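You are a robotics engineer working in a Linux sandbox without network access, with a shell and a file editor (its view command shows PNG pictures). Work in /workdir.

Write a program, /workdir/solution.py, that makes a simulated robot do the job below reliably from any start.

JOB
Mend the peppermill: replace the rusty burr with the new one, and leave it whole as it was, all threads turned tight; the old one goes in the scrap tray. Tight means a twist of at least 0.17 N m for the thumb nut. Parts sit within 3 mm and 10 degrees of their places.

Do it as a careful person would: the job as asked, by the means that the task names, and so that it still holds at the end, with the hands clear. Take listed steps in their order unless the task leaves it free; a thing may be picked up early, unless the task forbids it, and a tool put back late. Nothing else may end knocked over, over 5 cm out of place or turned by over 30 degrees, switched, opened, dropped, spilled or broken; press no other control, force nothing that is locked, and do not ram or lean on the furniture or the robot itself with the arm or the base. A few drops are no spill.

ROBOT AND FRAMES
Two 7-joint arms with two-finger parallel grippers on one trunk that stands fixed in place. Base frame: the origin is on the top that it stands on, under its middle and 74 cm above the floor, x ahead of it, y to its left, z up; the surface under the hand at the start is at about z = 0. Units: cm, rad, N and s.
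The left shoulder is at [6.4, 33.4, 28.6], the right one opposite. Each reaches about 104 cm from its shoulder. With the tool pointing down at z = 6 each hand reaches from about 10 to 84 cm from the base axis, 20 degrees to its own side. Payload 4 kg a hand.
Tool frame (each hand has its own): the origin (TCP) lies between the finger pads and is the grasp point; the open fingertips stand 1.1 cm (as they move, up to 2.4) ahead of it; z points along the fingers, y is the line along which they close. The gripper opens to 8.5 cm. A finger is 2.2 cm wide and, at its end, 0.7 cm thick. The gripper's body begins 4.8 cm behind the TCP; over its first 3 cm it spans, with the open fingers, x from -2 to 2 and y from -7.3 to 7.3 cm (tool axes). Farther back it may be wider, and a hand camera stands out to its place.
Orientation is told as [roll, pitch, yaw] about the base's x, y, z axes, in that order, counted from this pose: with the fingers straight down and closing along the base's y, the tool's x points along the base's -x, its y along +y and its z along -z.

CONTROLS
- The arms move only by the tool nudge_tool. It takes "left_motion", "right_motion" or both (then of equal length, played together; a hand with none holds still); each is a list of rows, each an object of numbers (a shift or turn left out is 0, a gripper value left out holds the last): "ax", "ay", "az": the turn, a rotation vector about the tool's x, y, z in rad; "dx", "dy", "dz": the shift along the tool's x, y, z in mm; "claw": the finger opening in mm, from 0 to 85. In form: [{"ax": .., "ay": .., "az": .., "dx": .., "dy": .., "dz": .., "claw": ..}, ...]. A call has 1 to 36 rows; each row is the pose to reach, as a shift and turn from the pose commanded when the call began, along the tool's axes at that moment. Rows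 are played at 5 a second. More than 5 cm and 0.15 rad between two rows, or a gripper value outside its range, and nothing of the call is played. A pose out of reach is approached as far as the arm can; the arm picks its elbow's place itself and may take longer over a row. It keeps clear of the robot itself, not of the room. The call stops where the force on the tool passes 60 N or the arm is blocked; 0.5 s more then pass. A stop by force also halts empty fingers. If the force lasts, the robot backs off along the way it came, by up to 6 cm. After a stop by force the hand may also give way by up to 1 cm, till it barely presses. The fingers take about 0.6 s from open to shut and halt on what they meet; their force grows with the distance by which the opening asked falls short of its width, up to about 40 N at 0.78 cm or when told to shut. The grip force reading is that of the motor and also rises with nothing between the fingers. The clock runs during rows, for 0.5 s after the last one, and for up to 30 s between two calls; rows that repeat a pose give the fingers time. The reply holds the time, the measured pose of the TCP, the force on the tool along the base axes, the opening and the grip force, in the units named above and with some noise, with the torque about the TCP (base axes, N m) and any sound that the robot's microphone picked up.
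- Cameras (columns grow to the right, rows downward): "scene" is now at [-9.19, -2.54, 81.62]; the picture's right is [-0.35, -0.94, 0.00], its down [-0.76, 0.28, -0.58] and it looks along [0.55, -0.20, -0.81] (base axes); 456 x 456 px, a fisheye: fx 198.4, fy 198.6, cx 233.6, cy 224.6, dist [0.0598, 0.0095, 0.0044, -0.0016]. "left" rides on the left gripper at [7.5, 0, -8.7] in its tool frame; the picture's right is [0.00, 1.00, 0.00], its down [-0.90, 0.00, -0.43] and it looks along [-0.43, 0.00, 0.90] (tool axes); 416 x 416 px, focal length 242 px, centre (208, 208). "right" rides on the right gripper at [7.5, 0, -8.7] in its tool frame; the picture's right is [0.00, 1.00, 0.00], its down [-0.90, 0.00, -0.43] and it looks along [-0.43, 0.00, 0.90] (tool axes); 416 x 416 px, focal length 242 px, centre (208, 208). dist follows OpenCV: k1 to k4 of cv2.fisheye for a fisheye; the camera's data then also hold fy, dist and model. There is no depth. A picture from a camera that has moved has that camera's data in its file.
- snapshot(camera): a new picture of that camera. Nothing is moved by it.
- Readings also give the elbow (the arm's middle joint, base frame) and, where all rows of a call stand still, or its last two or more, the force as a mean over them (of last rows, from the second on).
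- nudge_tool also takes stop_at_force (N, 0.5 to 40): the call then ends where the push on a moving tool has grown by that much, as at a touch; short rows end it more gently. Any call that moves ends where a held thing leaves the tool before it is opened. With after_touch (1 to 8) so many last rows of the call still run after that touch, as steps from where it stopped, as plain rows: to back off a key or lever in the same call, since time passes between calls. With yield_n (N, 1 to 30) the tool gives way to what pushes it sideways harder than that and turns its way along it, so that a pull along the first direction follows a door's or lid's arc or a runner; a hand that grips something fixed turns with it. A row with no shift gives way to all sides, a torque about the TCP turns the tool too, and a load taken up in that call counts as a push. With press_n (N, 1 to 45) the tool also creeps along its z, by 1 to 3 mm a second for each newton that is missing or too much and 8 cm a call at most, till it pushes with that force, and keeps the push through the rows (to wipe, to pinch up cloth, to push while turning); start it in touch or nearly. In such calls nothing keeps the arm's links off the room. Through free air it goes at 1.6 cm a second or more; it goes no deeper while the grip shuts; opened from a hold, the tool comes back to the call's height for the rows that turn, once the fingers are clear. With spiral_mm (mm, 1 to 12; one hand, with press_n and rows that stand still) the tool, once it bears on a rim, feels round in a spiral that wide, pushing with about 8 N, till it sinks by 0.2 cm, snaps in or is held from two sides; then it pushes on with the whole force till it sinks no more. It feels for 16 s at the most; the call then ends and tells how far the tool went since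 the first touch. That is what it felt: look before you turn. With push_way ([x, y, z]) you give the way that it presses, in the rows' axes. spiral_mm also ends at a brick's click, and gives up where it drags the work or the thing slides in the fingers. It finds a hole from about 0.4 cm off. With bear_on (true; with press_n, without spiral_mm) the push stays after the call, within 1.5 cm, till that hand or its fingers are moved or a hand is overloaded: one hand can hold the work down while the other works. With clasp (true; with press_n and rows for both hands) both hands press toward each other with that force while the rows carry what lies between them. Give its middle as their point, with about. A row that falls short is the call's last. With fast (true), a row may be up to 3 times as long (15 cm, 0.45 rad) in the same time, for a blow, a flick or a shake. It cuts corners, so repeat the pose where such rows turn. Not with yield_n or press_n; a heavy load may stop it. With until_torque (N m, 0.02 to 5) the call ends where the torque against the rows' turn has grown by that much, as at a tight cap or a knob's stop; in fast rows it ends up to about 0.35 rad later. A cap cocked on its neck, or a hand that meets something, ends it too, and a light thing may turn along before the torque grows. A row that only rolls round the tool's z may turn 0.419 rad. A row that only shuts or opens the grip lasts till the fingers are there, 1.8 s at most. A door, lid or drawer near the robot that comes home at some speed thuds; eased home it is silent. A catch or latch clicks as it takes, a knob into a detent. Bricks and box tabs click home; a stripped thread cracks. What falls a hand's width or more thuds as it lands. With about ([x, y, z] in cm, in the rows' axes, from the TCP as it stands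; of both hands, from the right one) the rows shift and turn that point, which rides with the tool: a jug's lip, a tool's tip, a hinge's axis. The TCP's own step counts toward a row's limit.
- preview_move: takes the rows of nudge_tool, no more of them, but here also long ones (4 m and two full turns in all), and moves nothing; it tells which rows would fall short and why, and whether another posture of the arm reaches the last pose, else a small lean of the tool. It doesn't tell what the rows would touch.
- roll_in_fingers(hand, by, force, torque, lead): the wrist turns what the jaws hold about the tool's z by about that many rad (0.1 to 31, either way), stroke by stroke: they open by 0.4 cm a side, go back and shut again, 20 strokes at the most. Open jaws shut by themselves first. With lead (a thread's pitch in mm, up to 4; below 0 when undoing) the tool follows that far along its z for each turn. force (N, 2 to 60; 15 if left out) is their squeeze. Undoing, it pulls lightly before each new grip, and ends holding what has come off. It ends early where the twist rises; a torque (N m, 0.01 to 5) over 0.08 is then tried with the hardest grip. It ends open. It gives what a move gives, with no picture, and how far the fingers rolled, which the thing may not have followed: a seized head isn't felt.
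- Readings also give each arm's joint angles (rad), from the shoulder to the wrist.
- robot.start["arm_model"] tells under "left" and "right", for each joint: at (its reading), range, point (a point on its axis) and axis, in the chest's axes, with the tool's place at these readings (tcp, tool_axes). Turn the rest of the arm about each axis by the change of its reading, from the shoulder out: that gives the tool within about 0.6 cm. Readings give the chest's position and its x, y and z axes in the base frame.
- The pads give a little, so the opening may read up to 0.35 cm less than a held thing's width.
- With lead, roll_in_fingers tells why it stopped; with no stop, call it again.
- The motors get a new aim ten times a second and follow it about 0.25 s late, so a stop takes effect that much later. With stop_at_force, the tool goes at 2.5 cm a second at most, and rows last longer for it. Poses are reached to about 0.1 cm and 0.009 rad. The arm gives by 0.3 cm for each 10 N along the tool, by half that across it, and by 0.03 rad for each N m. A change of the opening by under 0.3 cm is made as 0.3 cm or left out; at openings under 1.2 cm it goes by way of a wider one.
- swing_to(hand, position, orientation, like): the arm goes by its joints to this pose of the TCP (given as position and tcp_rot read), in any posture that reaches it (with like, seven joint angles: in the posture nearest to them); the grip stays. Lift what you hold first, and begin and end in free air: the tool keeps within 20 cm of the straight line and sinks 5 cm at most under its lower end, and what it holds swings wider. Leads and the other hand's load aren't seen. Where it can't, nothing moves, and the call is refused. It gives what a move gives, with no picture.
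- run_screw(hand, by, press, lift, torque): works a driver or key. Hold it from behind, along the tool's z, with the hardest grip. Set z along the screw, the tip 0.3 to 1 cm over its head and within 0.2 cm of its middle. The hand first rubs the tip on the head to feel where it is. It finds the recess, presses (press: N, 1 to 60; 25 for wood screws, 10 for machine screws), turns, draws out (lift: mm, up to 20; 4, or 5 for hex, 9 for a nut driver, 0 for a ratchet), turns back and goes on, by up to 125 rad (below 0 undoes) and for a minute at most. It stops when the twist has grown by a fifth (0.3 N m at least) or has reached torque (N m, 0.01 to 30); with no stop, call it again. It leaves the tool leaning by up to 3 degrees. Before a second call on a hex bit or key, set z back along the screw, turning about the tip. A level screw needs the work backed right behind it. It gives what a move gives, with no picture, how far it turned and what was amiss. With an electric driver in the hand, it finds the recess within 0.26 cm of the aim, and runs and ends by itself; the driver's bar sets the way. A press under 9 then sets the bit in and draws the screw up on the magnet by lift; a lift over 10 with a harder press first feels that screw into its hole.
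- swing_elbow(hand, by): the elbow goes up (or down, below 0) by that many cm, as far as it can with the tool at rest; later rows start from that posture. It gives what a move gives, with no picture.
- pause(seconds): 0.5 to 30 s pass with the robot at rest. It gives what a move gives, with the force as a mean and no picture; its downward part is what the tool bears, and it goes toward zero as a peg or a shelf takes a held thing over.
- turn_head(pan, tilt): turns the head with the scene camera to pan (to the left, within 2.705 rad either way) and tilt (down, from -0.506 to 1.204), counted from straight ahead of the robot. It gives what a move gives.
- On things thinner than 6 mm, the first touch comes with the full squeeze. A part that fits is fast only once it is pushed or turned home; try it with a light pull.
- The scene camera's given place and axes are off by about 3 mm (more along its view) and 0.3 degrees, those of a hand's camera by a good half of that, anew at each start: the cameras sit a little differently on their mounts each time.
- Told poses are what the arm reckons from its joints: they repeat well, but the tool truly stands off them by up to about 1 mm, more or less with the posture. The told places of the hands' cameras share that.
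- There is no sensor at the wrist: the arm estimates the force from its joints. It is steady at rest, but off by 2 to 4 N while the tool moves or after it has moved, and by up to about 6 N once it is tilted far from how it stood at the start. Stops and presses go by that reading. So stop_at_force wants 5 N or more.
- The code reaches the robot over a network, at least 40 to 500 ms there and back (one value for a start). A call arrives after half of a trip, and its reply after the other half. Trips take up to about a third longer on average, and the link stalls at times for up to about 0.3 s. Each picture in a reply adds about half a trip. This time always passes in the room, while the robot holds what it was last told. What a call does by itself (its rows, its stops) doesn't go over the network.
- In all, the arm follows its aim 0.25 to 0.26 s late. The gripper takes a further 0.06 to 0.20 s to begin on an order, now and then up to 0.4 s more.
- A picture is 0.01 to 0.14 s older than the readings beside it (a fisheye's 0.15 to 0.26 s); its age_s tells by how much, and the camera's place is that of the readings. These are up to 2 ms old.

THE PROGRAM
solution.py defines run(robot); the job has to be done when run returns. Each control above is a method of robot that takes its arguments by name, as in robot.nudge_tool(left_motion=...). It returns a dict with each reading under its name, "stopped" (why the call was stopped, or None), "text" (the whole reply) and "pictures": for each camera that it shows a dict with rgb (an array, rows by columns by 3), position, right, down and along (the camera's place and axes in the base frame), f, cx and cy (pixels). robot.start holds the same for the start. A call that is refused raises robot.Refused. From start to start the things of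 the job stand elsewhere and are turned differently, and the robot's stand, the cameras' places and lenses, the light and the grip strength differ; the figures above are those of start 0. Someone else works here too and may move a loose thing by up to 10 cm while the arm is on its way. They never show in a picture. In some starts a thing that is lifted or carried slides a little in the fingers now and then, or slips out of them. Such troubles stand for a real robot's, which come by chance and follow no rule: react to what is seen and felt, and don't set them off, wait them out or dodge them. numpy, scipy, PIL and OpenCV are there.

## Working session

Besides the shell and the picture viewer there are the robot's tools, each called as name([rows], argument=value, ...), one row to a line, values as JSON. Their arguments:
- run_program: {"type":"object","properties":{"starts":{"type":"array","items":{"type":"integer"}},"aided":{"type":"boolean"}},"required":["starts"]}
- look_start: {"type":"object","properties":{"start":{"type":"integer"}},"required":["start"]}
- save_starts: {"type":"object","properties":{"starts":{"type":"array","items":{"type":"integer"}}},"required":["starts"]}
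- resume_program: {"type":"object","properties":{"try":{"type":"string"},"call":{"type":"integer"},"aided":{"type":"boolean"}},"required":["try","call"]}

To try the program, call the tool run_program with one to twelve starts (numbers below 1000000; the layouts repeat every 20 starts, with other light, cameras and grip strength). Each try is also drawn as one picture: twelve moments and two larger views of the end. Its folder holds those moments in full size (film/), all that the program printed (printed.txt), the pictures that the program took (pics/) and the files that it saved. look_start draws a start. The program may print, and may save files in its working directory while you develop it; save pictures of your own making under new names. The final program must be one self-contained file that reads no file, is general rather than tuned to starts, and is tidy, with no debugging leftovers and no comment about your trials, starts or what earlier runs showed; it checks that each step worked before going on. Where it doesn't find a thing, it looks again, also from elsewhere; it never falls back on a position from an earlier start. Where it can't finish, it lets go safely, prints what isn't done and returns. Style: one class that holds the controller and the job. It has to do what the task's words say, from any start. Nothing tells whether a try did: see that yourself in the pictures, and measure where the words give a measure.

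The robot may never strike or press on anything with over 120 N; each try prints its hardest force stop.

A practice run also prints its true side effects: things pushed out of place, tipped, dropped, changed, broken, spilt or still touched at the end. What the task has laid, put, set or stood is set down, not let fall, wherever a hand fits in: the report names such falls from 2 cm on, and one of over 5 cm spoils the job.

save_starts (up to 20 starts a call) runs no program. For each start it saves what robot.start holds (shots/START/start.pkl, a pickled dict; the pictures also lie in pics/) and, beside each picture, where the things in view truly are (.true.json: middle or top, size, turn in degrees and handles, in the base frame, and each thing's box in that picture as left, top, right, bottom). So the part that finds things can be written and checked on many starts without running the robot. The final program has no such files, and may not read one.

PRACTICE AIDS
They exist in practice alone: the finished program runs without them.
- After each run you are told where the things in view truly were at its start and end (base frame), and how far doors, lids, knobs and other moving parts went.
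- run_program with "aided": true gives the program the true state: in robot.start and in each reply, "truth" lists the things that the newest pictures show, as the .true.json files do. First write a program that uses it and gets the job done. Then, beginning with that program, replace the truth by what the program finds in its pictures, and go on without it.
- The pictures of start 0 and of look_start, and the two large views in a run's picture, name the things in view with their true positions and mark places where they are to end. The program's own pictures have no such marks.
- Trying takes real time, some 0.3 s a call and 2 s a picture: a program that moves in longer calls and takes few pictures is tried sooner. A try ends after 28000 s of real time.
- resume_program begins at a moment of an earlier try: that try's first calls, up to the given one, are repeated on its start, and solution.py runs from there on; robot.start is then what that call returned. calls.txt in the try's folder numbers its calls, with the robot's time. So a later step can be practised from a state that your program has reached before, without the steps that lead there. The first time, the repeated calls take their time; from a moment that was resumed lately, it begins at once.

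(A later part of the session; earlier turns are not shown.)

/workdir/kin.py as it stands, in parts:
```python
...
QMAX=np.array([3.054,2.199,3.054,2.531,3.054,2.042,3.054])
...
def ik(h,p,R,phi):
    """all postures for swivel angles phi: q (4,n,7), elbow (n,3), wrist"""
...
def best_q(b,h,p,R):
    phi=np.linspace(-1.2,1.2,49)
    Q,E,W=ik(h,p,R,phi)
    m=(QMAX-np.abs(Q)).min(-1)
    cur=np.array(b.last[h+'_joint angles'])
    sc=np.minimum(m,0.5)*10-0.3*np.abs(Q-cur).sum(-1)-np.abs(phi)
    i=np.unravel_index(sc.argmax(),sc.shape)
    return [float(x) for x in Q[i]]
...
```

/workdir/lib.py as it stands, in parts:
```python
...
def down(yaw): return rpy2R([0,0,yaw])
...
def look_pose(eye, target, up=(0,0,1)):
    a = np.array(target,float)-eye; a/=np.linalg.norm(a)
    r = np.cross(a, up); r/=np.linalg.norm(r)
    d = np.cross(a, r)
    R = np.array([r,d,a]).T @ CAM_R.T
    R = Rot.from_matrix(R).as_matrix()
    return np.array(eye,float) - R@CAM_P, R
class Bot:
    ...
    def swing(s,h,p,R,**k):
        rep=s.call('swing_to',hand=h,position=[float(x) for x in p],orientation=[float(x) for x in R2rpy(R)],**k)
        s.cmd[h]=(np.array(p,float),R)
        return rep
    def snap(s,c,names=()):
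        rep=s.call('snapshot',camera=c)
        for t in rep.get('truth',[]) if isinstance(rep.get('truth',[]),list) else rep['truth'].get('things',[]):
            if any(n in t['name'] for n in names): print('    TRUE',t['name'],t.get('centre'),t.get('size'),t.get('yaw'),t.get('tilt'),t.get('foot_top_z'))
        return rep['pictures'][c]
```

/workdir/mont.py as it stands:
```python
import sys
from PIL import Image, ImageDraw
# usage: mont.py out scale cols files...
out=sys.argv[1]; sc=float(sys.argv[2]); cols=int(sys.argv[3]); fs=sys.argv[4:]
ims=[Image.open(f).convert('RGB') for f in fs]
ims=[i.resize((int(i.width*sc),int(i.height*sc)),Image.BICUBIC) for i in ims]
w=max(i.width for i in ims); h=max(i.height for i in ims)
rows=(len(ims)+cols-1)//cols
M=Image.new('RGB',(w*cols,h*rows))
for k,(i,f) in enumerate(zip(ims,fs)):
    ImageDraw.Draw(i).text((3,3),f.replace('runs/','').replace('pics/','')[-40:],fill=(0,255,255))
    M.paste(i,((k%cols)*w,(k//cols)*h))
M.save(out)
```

View /workdir/v/a.png

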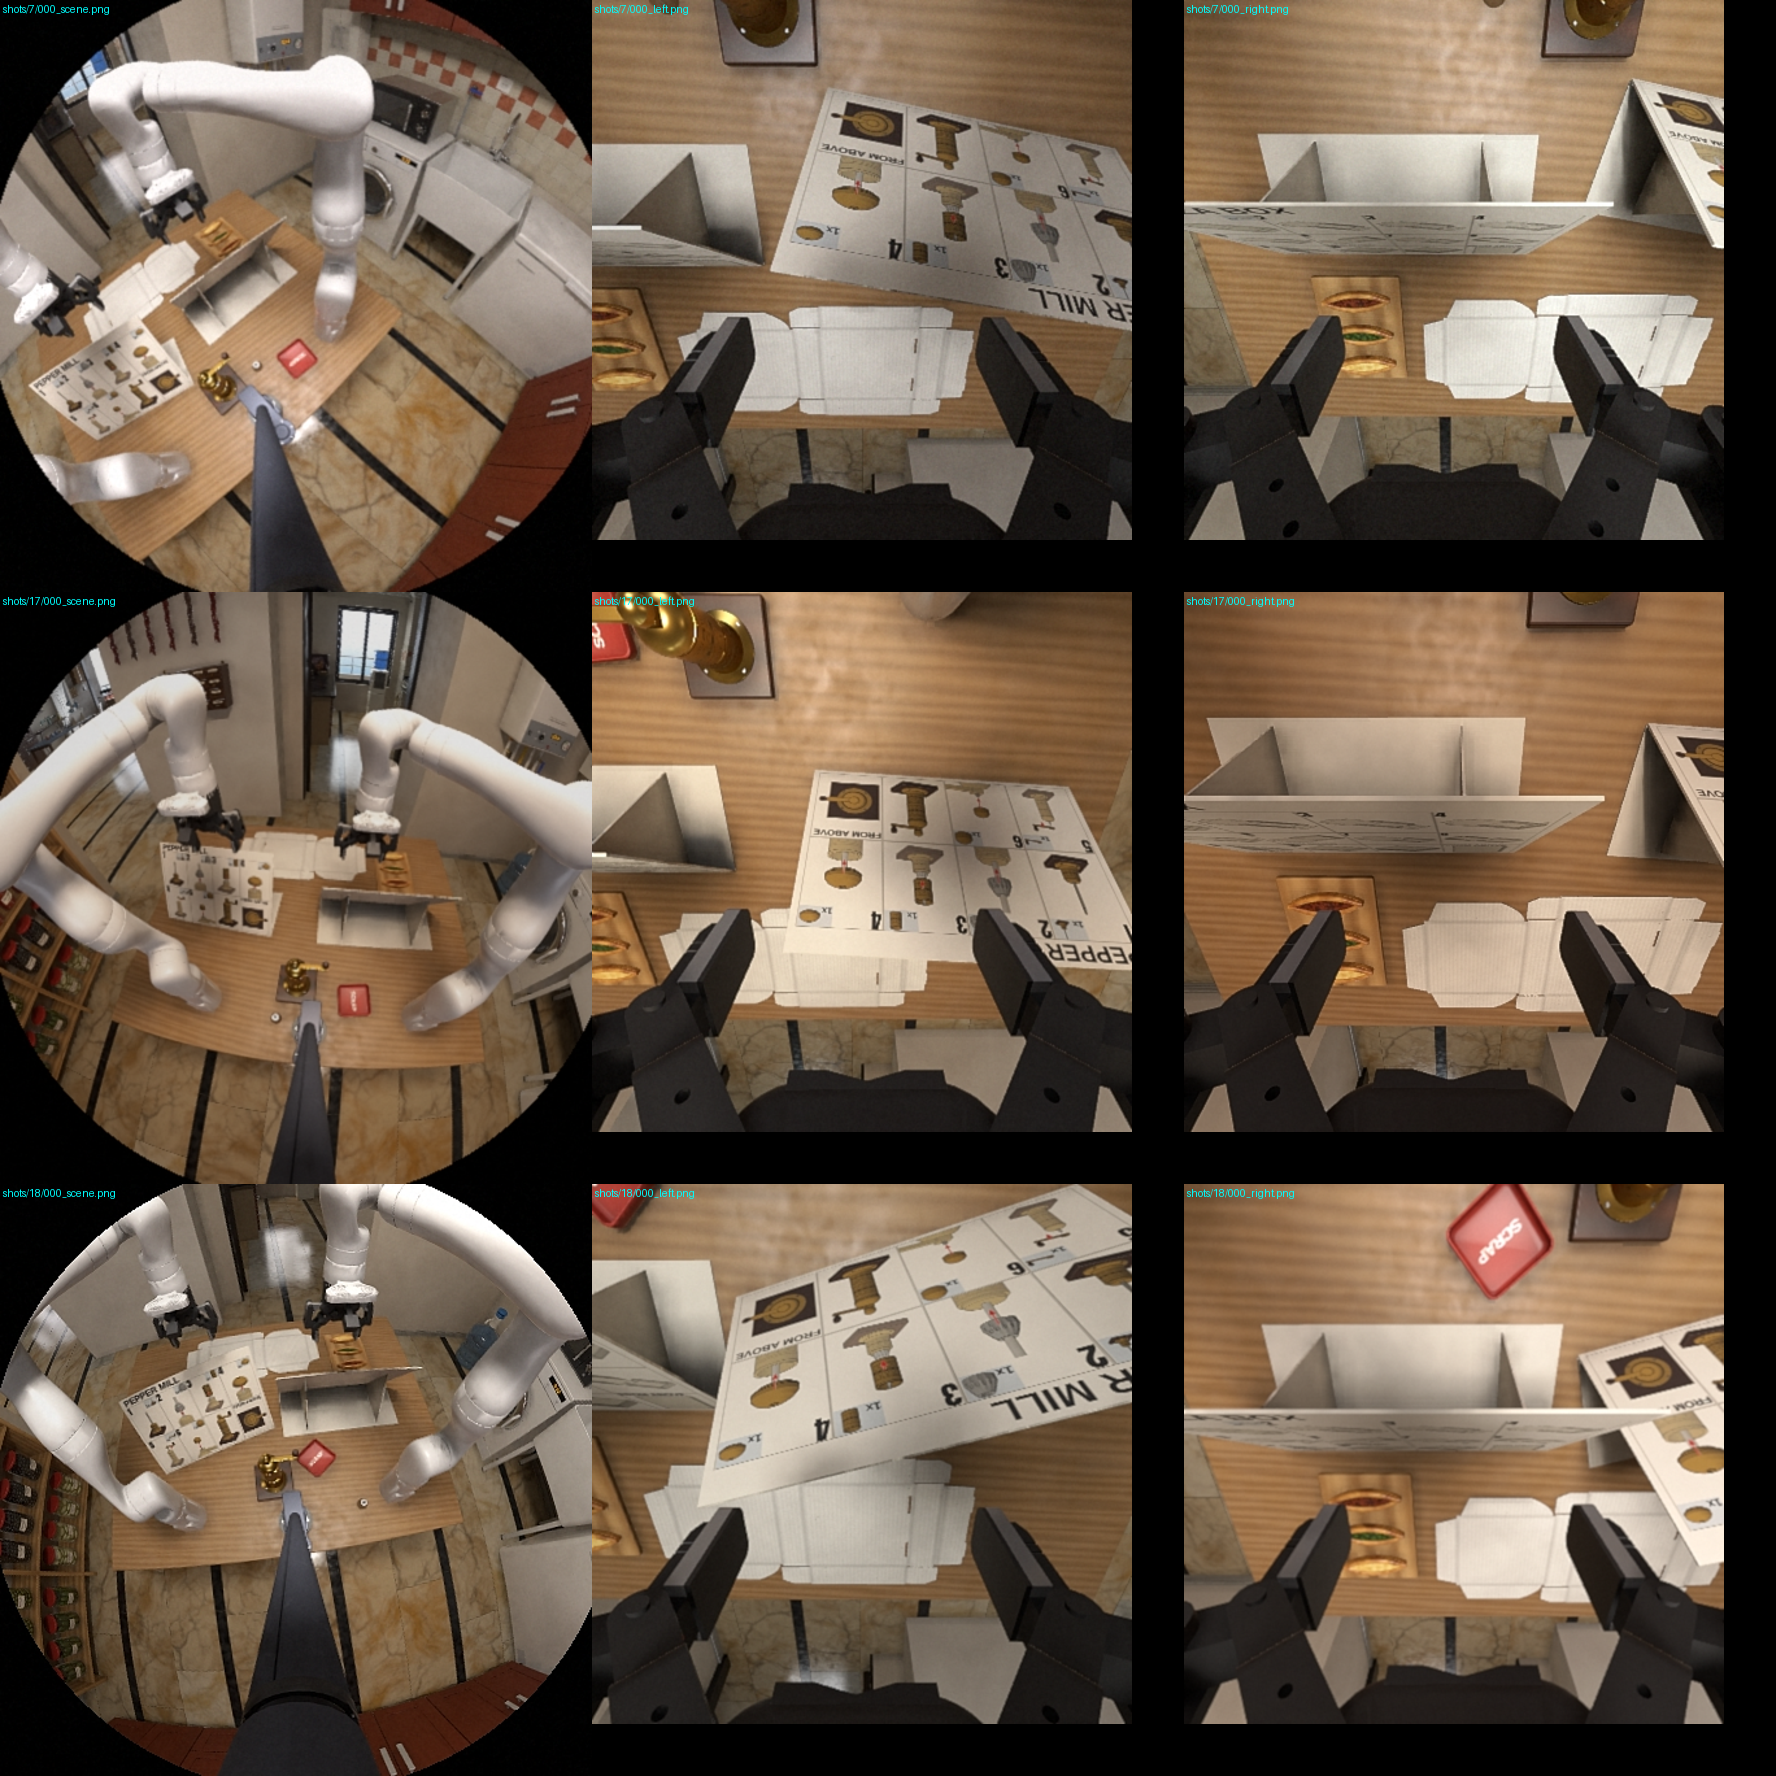

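```bash
cd /workdir; cat > ex1.py <<'EOF'
def run(robot):
    b=Bot(robot)
    def view(h,eye,tg):
        best=None
        a=np.array(tg,float)-eye; a/=np.linalg.norm(a)
        for ang in np.arange(0,6.28,0.3):
            up=Rot.from_rotvec(a*ang).apply([0,0,1.])
            p,R=look_pose(np.array(eye,float),tg,up)
            o=ik(h,p,R,np.linspace(-1.2,1.2,25))
            if o is None or p[2]<33 or o[2][2]<40: continue
            m=(QMAX-np.abs(o[0])).min(-1).max()
            if best is None or m>best[0]: best=(m,p,R)
        if best is None: print('none'); return
        print(np.round(best[0],2),np.round(best[1]))
        try:
            b.swing(h,best[1],best[2],like=best_q(b,h,best[1],best[2])); b.snap(h)
        except robot.Refused as e: print('refused',e)
    view('right',(36,-25,45),(0,0,25))
    view('right',(0,-45,42),(0,0,25))
    view('left',(0,45,42),(0,0,25))
    view('left',(-20,30,55),(0,0,40))
    b.swing('right',[40,-10,42],down(0.0))
    view('left',(40,20,58),(40,-10,52))
    view('left',(18,12,58),(38,-10,52))
EOF
cat lib.py kin.py ex1.py > solution.py
```

```text
(no output)
```

run_program(starts=[17], aided=true)

```text
start 17: the program ran to its end; ended at 34 s after 11 calls; force stops 0; side effects: none; picture: runs/013_start17/film.png
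truly, at the start (base frame, cm): new burr middle [2.8, 10.2, 1.4], turned -61.0 degrees; mill barrel middle [14.0, 5.0, 12.0], turned -90.0 degrees; domed cover middle [14.0, 5.0, 16.9], turned -90.0 degrees; mill crank middle [14.0, 1.3, 20.4], turned -90.0 degrees; thumb nut middle [14.0, 5.0, 20.8], turned -90.0 degrees; mill scrap top [10.4, -13.0, 0.4], turned -175.0 degrees; leaflet middle [39.1, -21.0, 13.3], turned 90.0 degrees; leaflet middle [41.2, 36.4, 13.3], turned -94.0 degrees; pepper mill base middle [14.0, 5.0, 10.3], turned -90.0 degrees; white pizza box right lid wing middle [60.4, -5.8, 0.2], turned to 0.0 degrees (shut 90.0, open 0.0); scrap tray middle [10.4, -13.0, 1.1], turned -175.0 degrees
truly, at the end (base frame, cm): new burr middle [2.8, 10.2, 1.4], turned -61.0 degrees; mill barrel middle [14.0, 5.0, 12.0], turned -90.0 degrees; domed cover middle [14.0, 5.0, 16.9], turned -90.0 degrees; mill crank middle [14.0, 1.3, 20.4], turned -90.0 degrees; thumb nut middle [14.0, 5.0, 20.8], turned -90.0 degrees; mill scrap top [10.4, -13.0, 0.4], turned -175.0 degrees; leaflet middle [39.1, -21.0, 13.3], turned 90.0 degrees
truly, parts that move: white pizza box right lid wing turns from 90 (shut) to 0 (open) degrees: 0 at the start, 0 to 0 on the way, 0 at the end
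0.62 [ 26. -22.  41.]
0.31 [  3. -35.  37.]
refused it found no way there; nothing moved
0.32 [ 3. 35. 37.]
refused it found no way there; nothing moved
0.61 [-12.  23.  51.]
0.95 [39.  9. 58.]
0.8 [27.  4. 58.]
```

```bash
cd /workdir; rm v/a.png; python3 mont.py v/a.png 1.5 3 $(ls runs/013_start17/pics/*.png | grep -v 000_)
```

```text
(no output)
```

View /workdir/v/a.png

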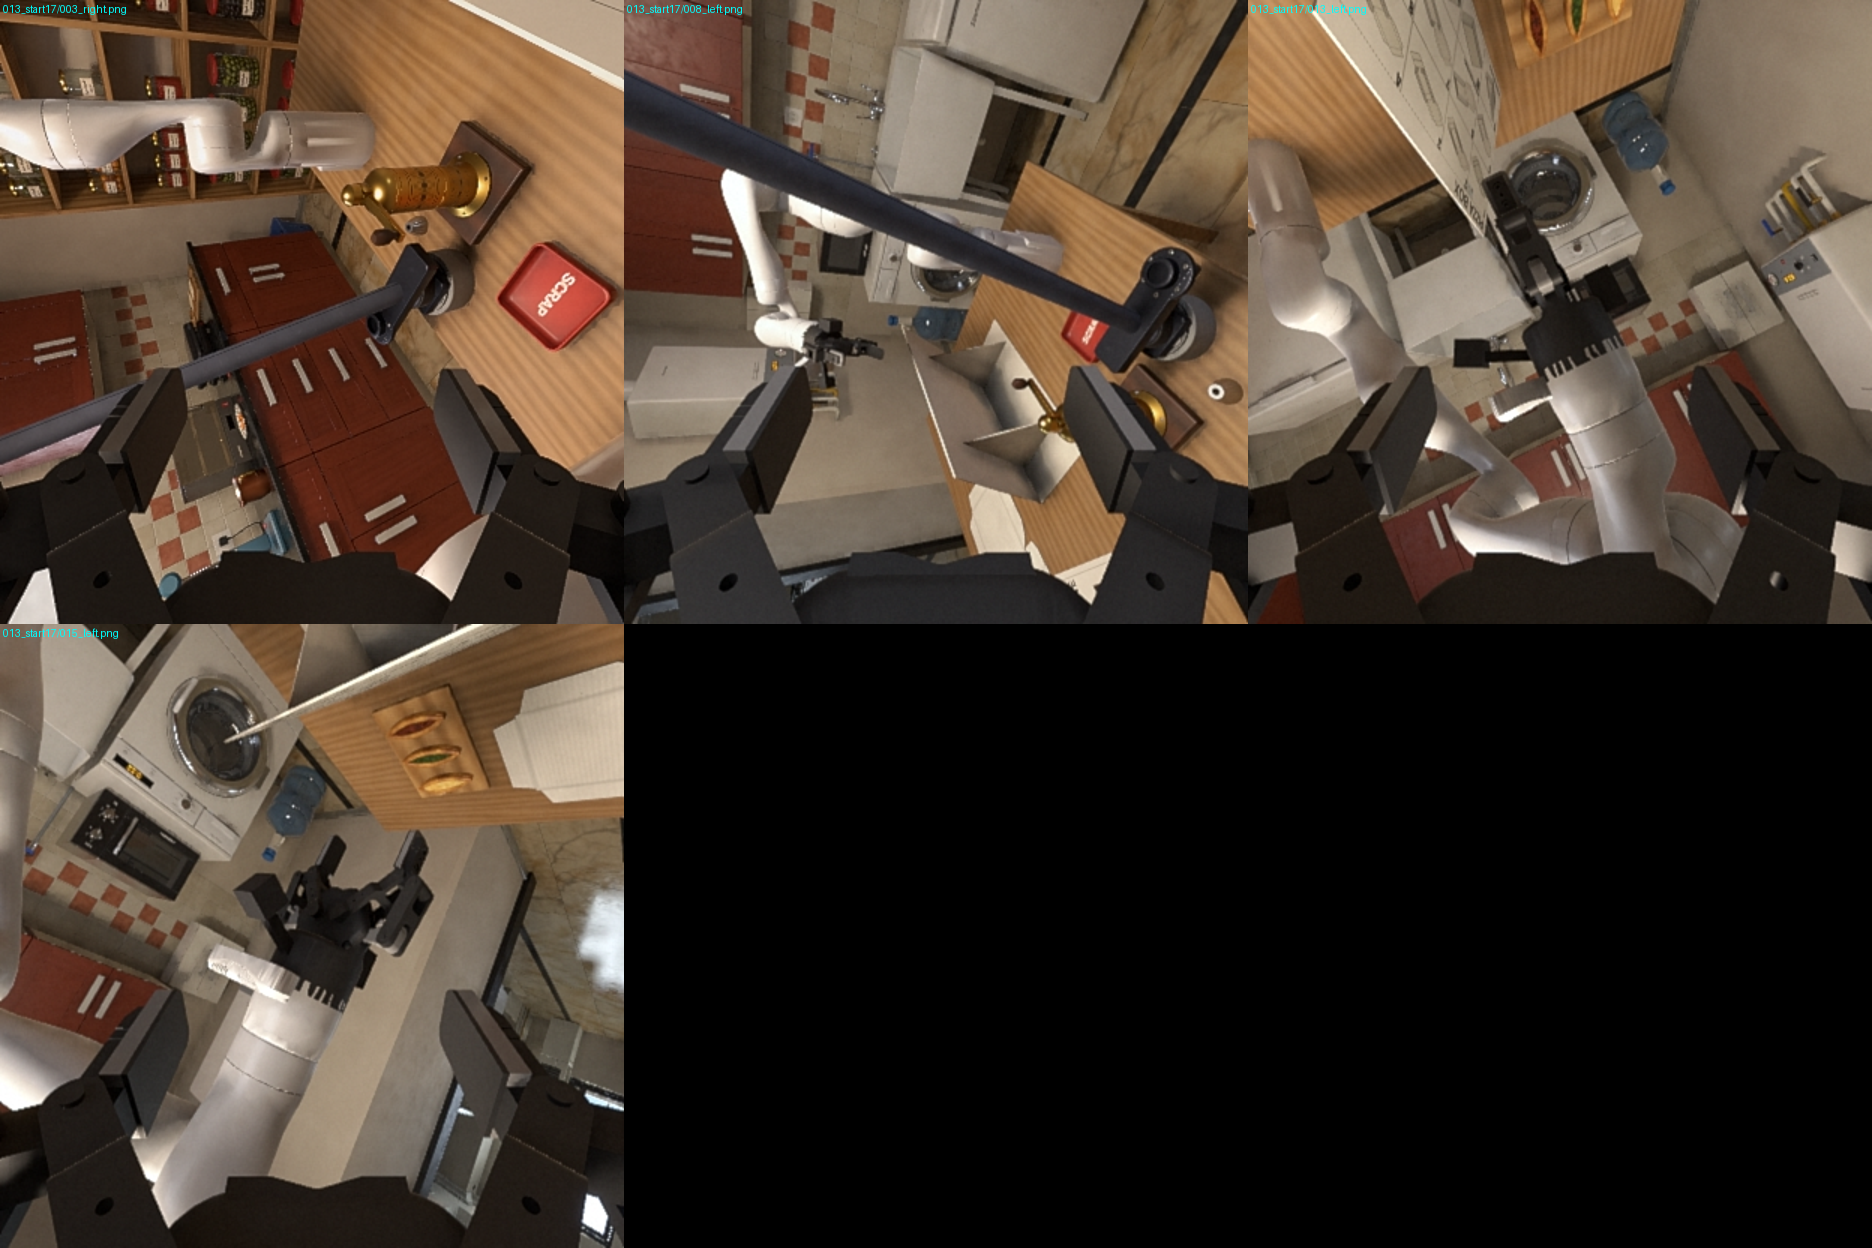

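```bash
cd /workdir; cat > vis.py <<'EOF'
import numpy as np, cv2, json
from PIL import Image
def load(f):
    d=json.load(open(f.replace('.png','.json'))); d['rgb']=np.array(Image.open(f).convert('RGB'))
    for k in ('position','right','down','along'): d[k]=np.array(d[k],float)
    return d
def ray(c,u,v): return c['right']*(u-c['cx'])/c['f']+c['down']*(v-c['cy'])/c['f']+c['along']
def hit(c,u,v,ax,val):
    r=ray(c,u,v); return c['position']+r*(val-c['position'][ax])/r[ax]
def proj(c,P):
    d=np.asarray(P,float)-c['position']; z=d@c['along']
    return np.stack([c['cx']+c['f']*(d@c['right'])/z,c['cy']+c['f']*(d@c['down'])/z],-1)
EOF
python3 -c "
from vis import *
np.set_printoptions(precision=1,suppress=True)
c=load('runs/013_start17/pics/003_right.png')
for p in [(400,300),(200,373),(0,445),(0,432),(0,460),(415,250),(380,335),(470,280),(435,262)]: print(p,hit(c,p[0]/1.5,p[1]/1.5,1,0))
c=load('runs/013_start17/pics/008_left.png')
for p in [(516,315),(250,208),(0,105),(0,72),(0,140),(490,360),(550,255)]: print(p,hit(c,p[0]/1.5,p[1]/1.5,1,0))
c=load('runs/013_start17/pics/013_left.png')
for p in [(1455,340),(1488,340),(1455,367),(1488,366),(1490,400),(1497,422),(1528,325),(1597,300),(1548,380),(1625,345),(1575,440),(1655,410),(1495,175),(1610,550),(1680,540)]: print(p,hit(c,(p[0]-1248)/1.5,p[1]/1.5,1,-10)-[40,-10,42])
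"

```

```text
(400, 300) [-2.4  0.   9.1]
(200, 373) [-7.9  0.  39.9]
(0, 445) [-11.8   0.   62.4]
(0, 432) [-8.8  0.  61.4]
(0, 460) [-15.5   0.   63.7]
(415, 250) [ 8.4  0.  11.9]
(380, 335) [-11.7   0.    8.9]
(470, 280) [-1.5  0.  -5.7]
(435, 262) [5.1 0.  6.4]
(516, 315) [-1.9  0.  10.3]
(250, 208) [-10.1   0.   48.6]
(0, 105) [-13.7   0.   64.9]
(0, 72) [-15.5   0.   64.7]
(0, 140) [-11.6   0.   65.2]
(490, 360) [6.4 0.  9.2]
(550, 255) [-10.8   0.   11.5]
(1455, 340) [-9.2  0.   8.1]
(1488, 340) [-6.6 -0.   9.4]
(1455, 367) [-10.    0.   10.2]
(1488, 366) [-7.4  0.  11.4]
(1490, 400) [-8.4  0.  14. ]
(1497, 422) [-8.6  0.  15.8]
(1528, 325) [-3.   0.   9.8]
(1597, 300) [ 3.2  0.  10.4]
(1548, 380) [-3.4  0.  14.6]
(1625, 345) [ 3.5  0.  14.8]
(1575, 440) [-3.4  0.  19.7]
(1655, 410) [ 3.3  0.  20.4]
(1495, 175) [ 0.1  0.  -4.3]
(1610, 550) [-4.5  0.  27.9]
(1680, 540) [ 0.5  0.  29.3]
```

```bash
cd /workdir; cat > ov.py <<'EOF'
from vis import *
def ring(r,z,n=48):
    a=np.linspace(0,2*np.pi,n,endpoint=False); return np.c_[r*np.cos(a),r*np.sin(a),np.full(n,z)]
def lathe(prof): return np.vstack([ring(r,z) for r,z in prof])
def box(x0,x1,hy,z0,z1): return np.array([[x,y,z] for x in (x0,x1) for y in (-hy,hy) for z in (z0,z1)],float)
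MOD={'nut':[lathe([(1.25,0),(1.25,1.2),(1.1,1.65),(0.7,2.02),(0.1,2.2)])],
 'cover':[lathe([(2.1,0),(2.8,0.6),(2.8,1.2),(2.45,1.9),(1.7,2.6),(0.6,3.0)]),ring(0.55,3.0)],
 'barrel':[lathe([(2.65,0),(2.65,8)]),ring(2.65,8),ring(2.15,8)],
 'burr':[lathe([(1.7,0),(1.7,0.7),(0.95,2.7)]),ring(0.95,2.7),ring(0.5,2.7)],
 'crank':[box(-0.95,0.95,0.95,0,1.2),box(0.95,7.9,0.55,0.5,1.0),lathe([(0.45,1.0),(0.85,2.2),(0.8,3.0),(0.45,3.7)])+[7.5,0,0],box(-0.4,0.4,0.4,1.2,1.2)],
 'base':[box(-6,6,6,0,1.6),box(-6,6,6,1.6,1.6),ring(3.9,1.8),ring(2.65,8),ring(2.15,8.7),lathe([(0.4,8.7),(0.4,18.5)]),lathe([(0.3,19.7),(0.3,20.6)])]}
def tile(f,name,p,yaw=0,size=None,off=(0,0,0),S=600):
    c=load(f); y=np.radians(yaw); R=np.array([[np.cos(y),-np.sin(y),0],[np.sin(y),np.cos(y),0],[0,0,1]])
    c['position']=c['position']+off[0]*c['right']+off[1]*c['down']+off[2]*c['along']
    U=[proj(c,m@R.T+p) for m in MOD[name]]; A=np.vstack(U); mid=(A.min(0)+A.max(0))/2; s=size or (A.max(0)-A.min(0)).max()*1.3
    k=S/s; M=np.array([[k,0,S/2-k*(mid[0]-0.5)],[0,k,S/2-k*(mid[1]-0.5)]])
    im=cv2.warpAffine(c['rgb'],M,(S,S),flags=cv2.INTER_CUBIC); im=(255*(im/255.)**0.7).astype(np.uint8)
    for u in U:
        h=cv2.convexHull(((u-mid)*k+S/2).astype(np.float32)); cv2.polylines(im,[(h*16).astype(np.int32)],True,(0,255,255),1,cv2.LINE_AA,4)
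    return im
def sheet(T,cols,out='v/a.png'):
    while len(T)%cols: T.append(T[0]*0)
    Image.fromarray(np.vstack([np.hstack(T[i:i+cols]) for i in range(0,len(T),cols)])).save(out)
if __name__=='__main__':
    P6='runs/006_start0/pics/%03d_right.png';P7='runs/007_start0/pics/%03d_right.png'
    o=(0.12,0,0)
    sheet([tile(P6%26,'nut',[40.07,-34,0],off=o),tile(P6%63,'nut',[40.07,-34,0],off=o),tile(P6%44,'crank',[50.28,-34.9,0],off=o),
      tile(P6%63,'cover',[38,-21.9,0],off=o),tile(P7%96,'cover',[38,-21.9,0],off=o),tile(P6%82,'barrel',[28.1,-27,0],off=o),
      tile(P7%127,'burr',[63.1,-22.2,0],off=o),tile(P7%93,'base',[50,-20.92,0],1,off=o),tile(P7%134,'base',[50,-20.92,0],1,off=o)],3)
EOF
python3 ov.py
```

```text
(no output)
```

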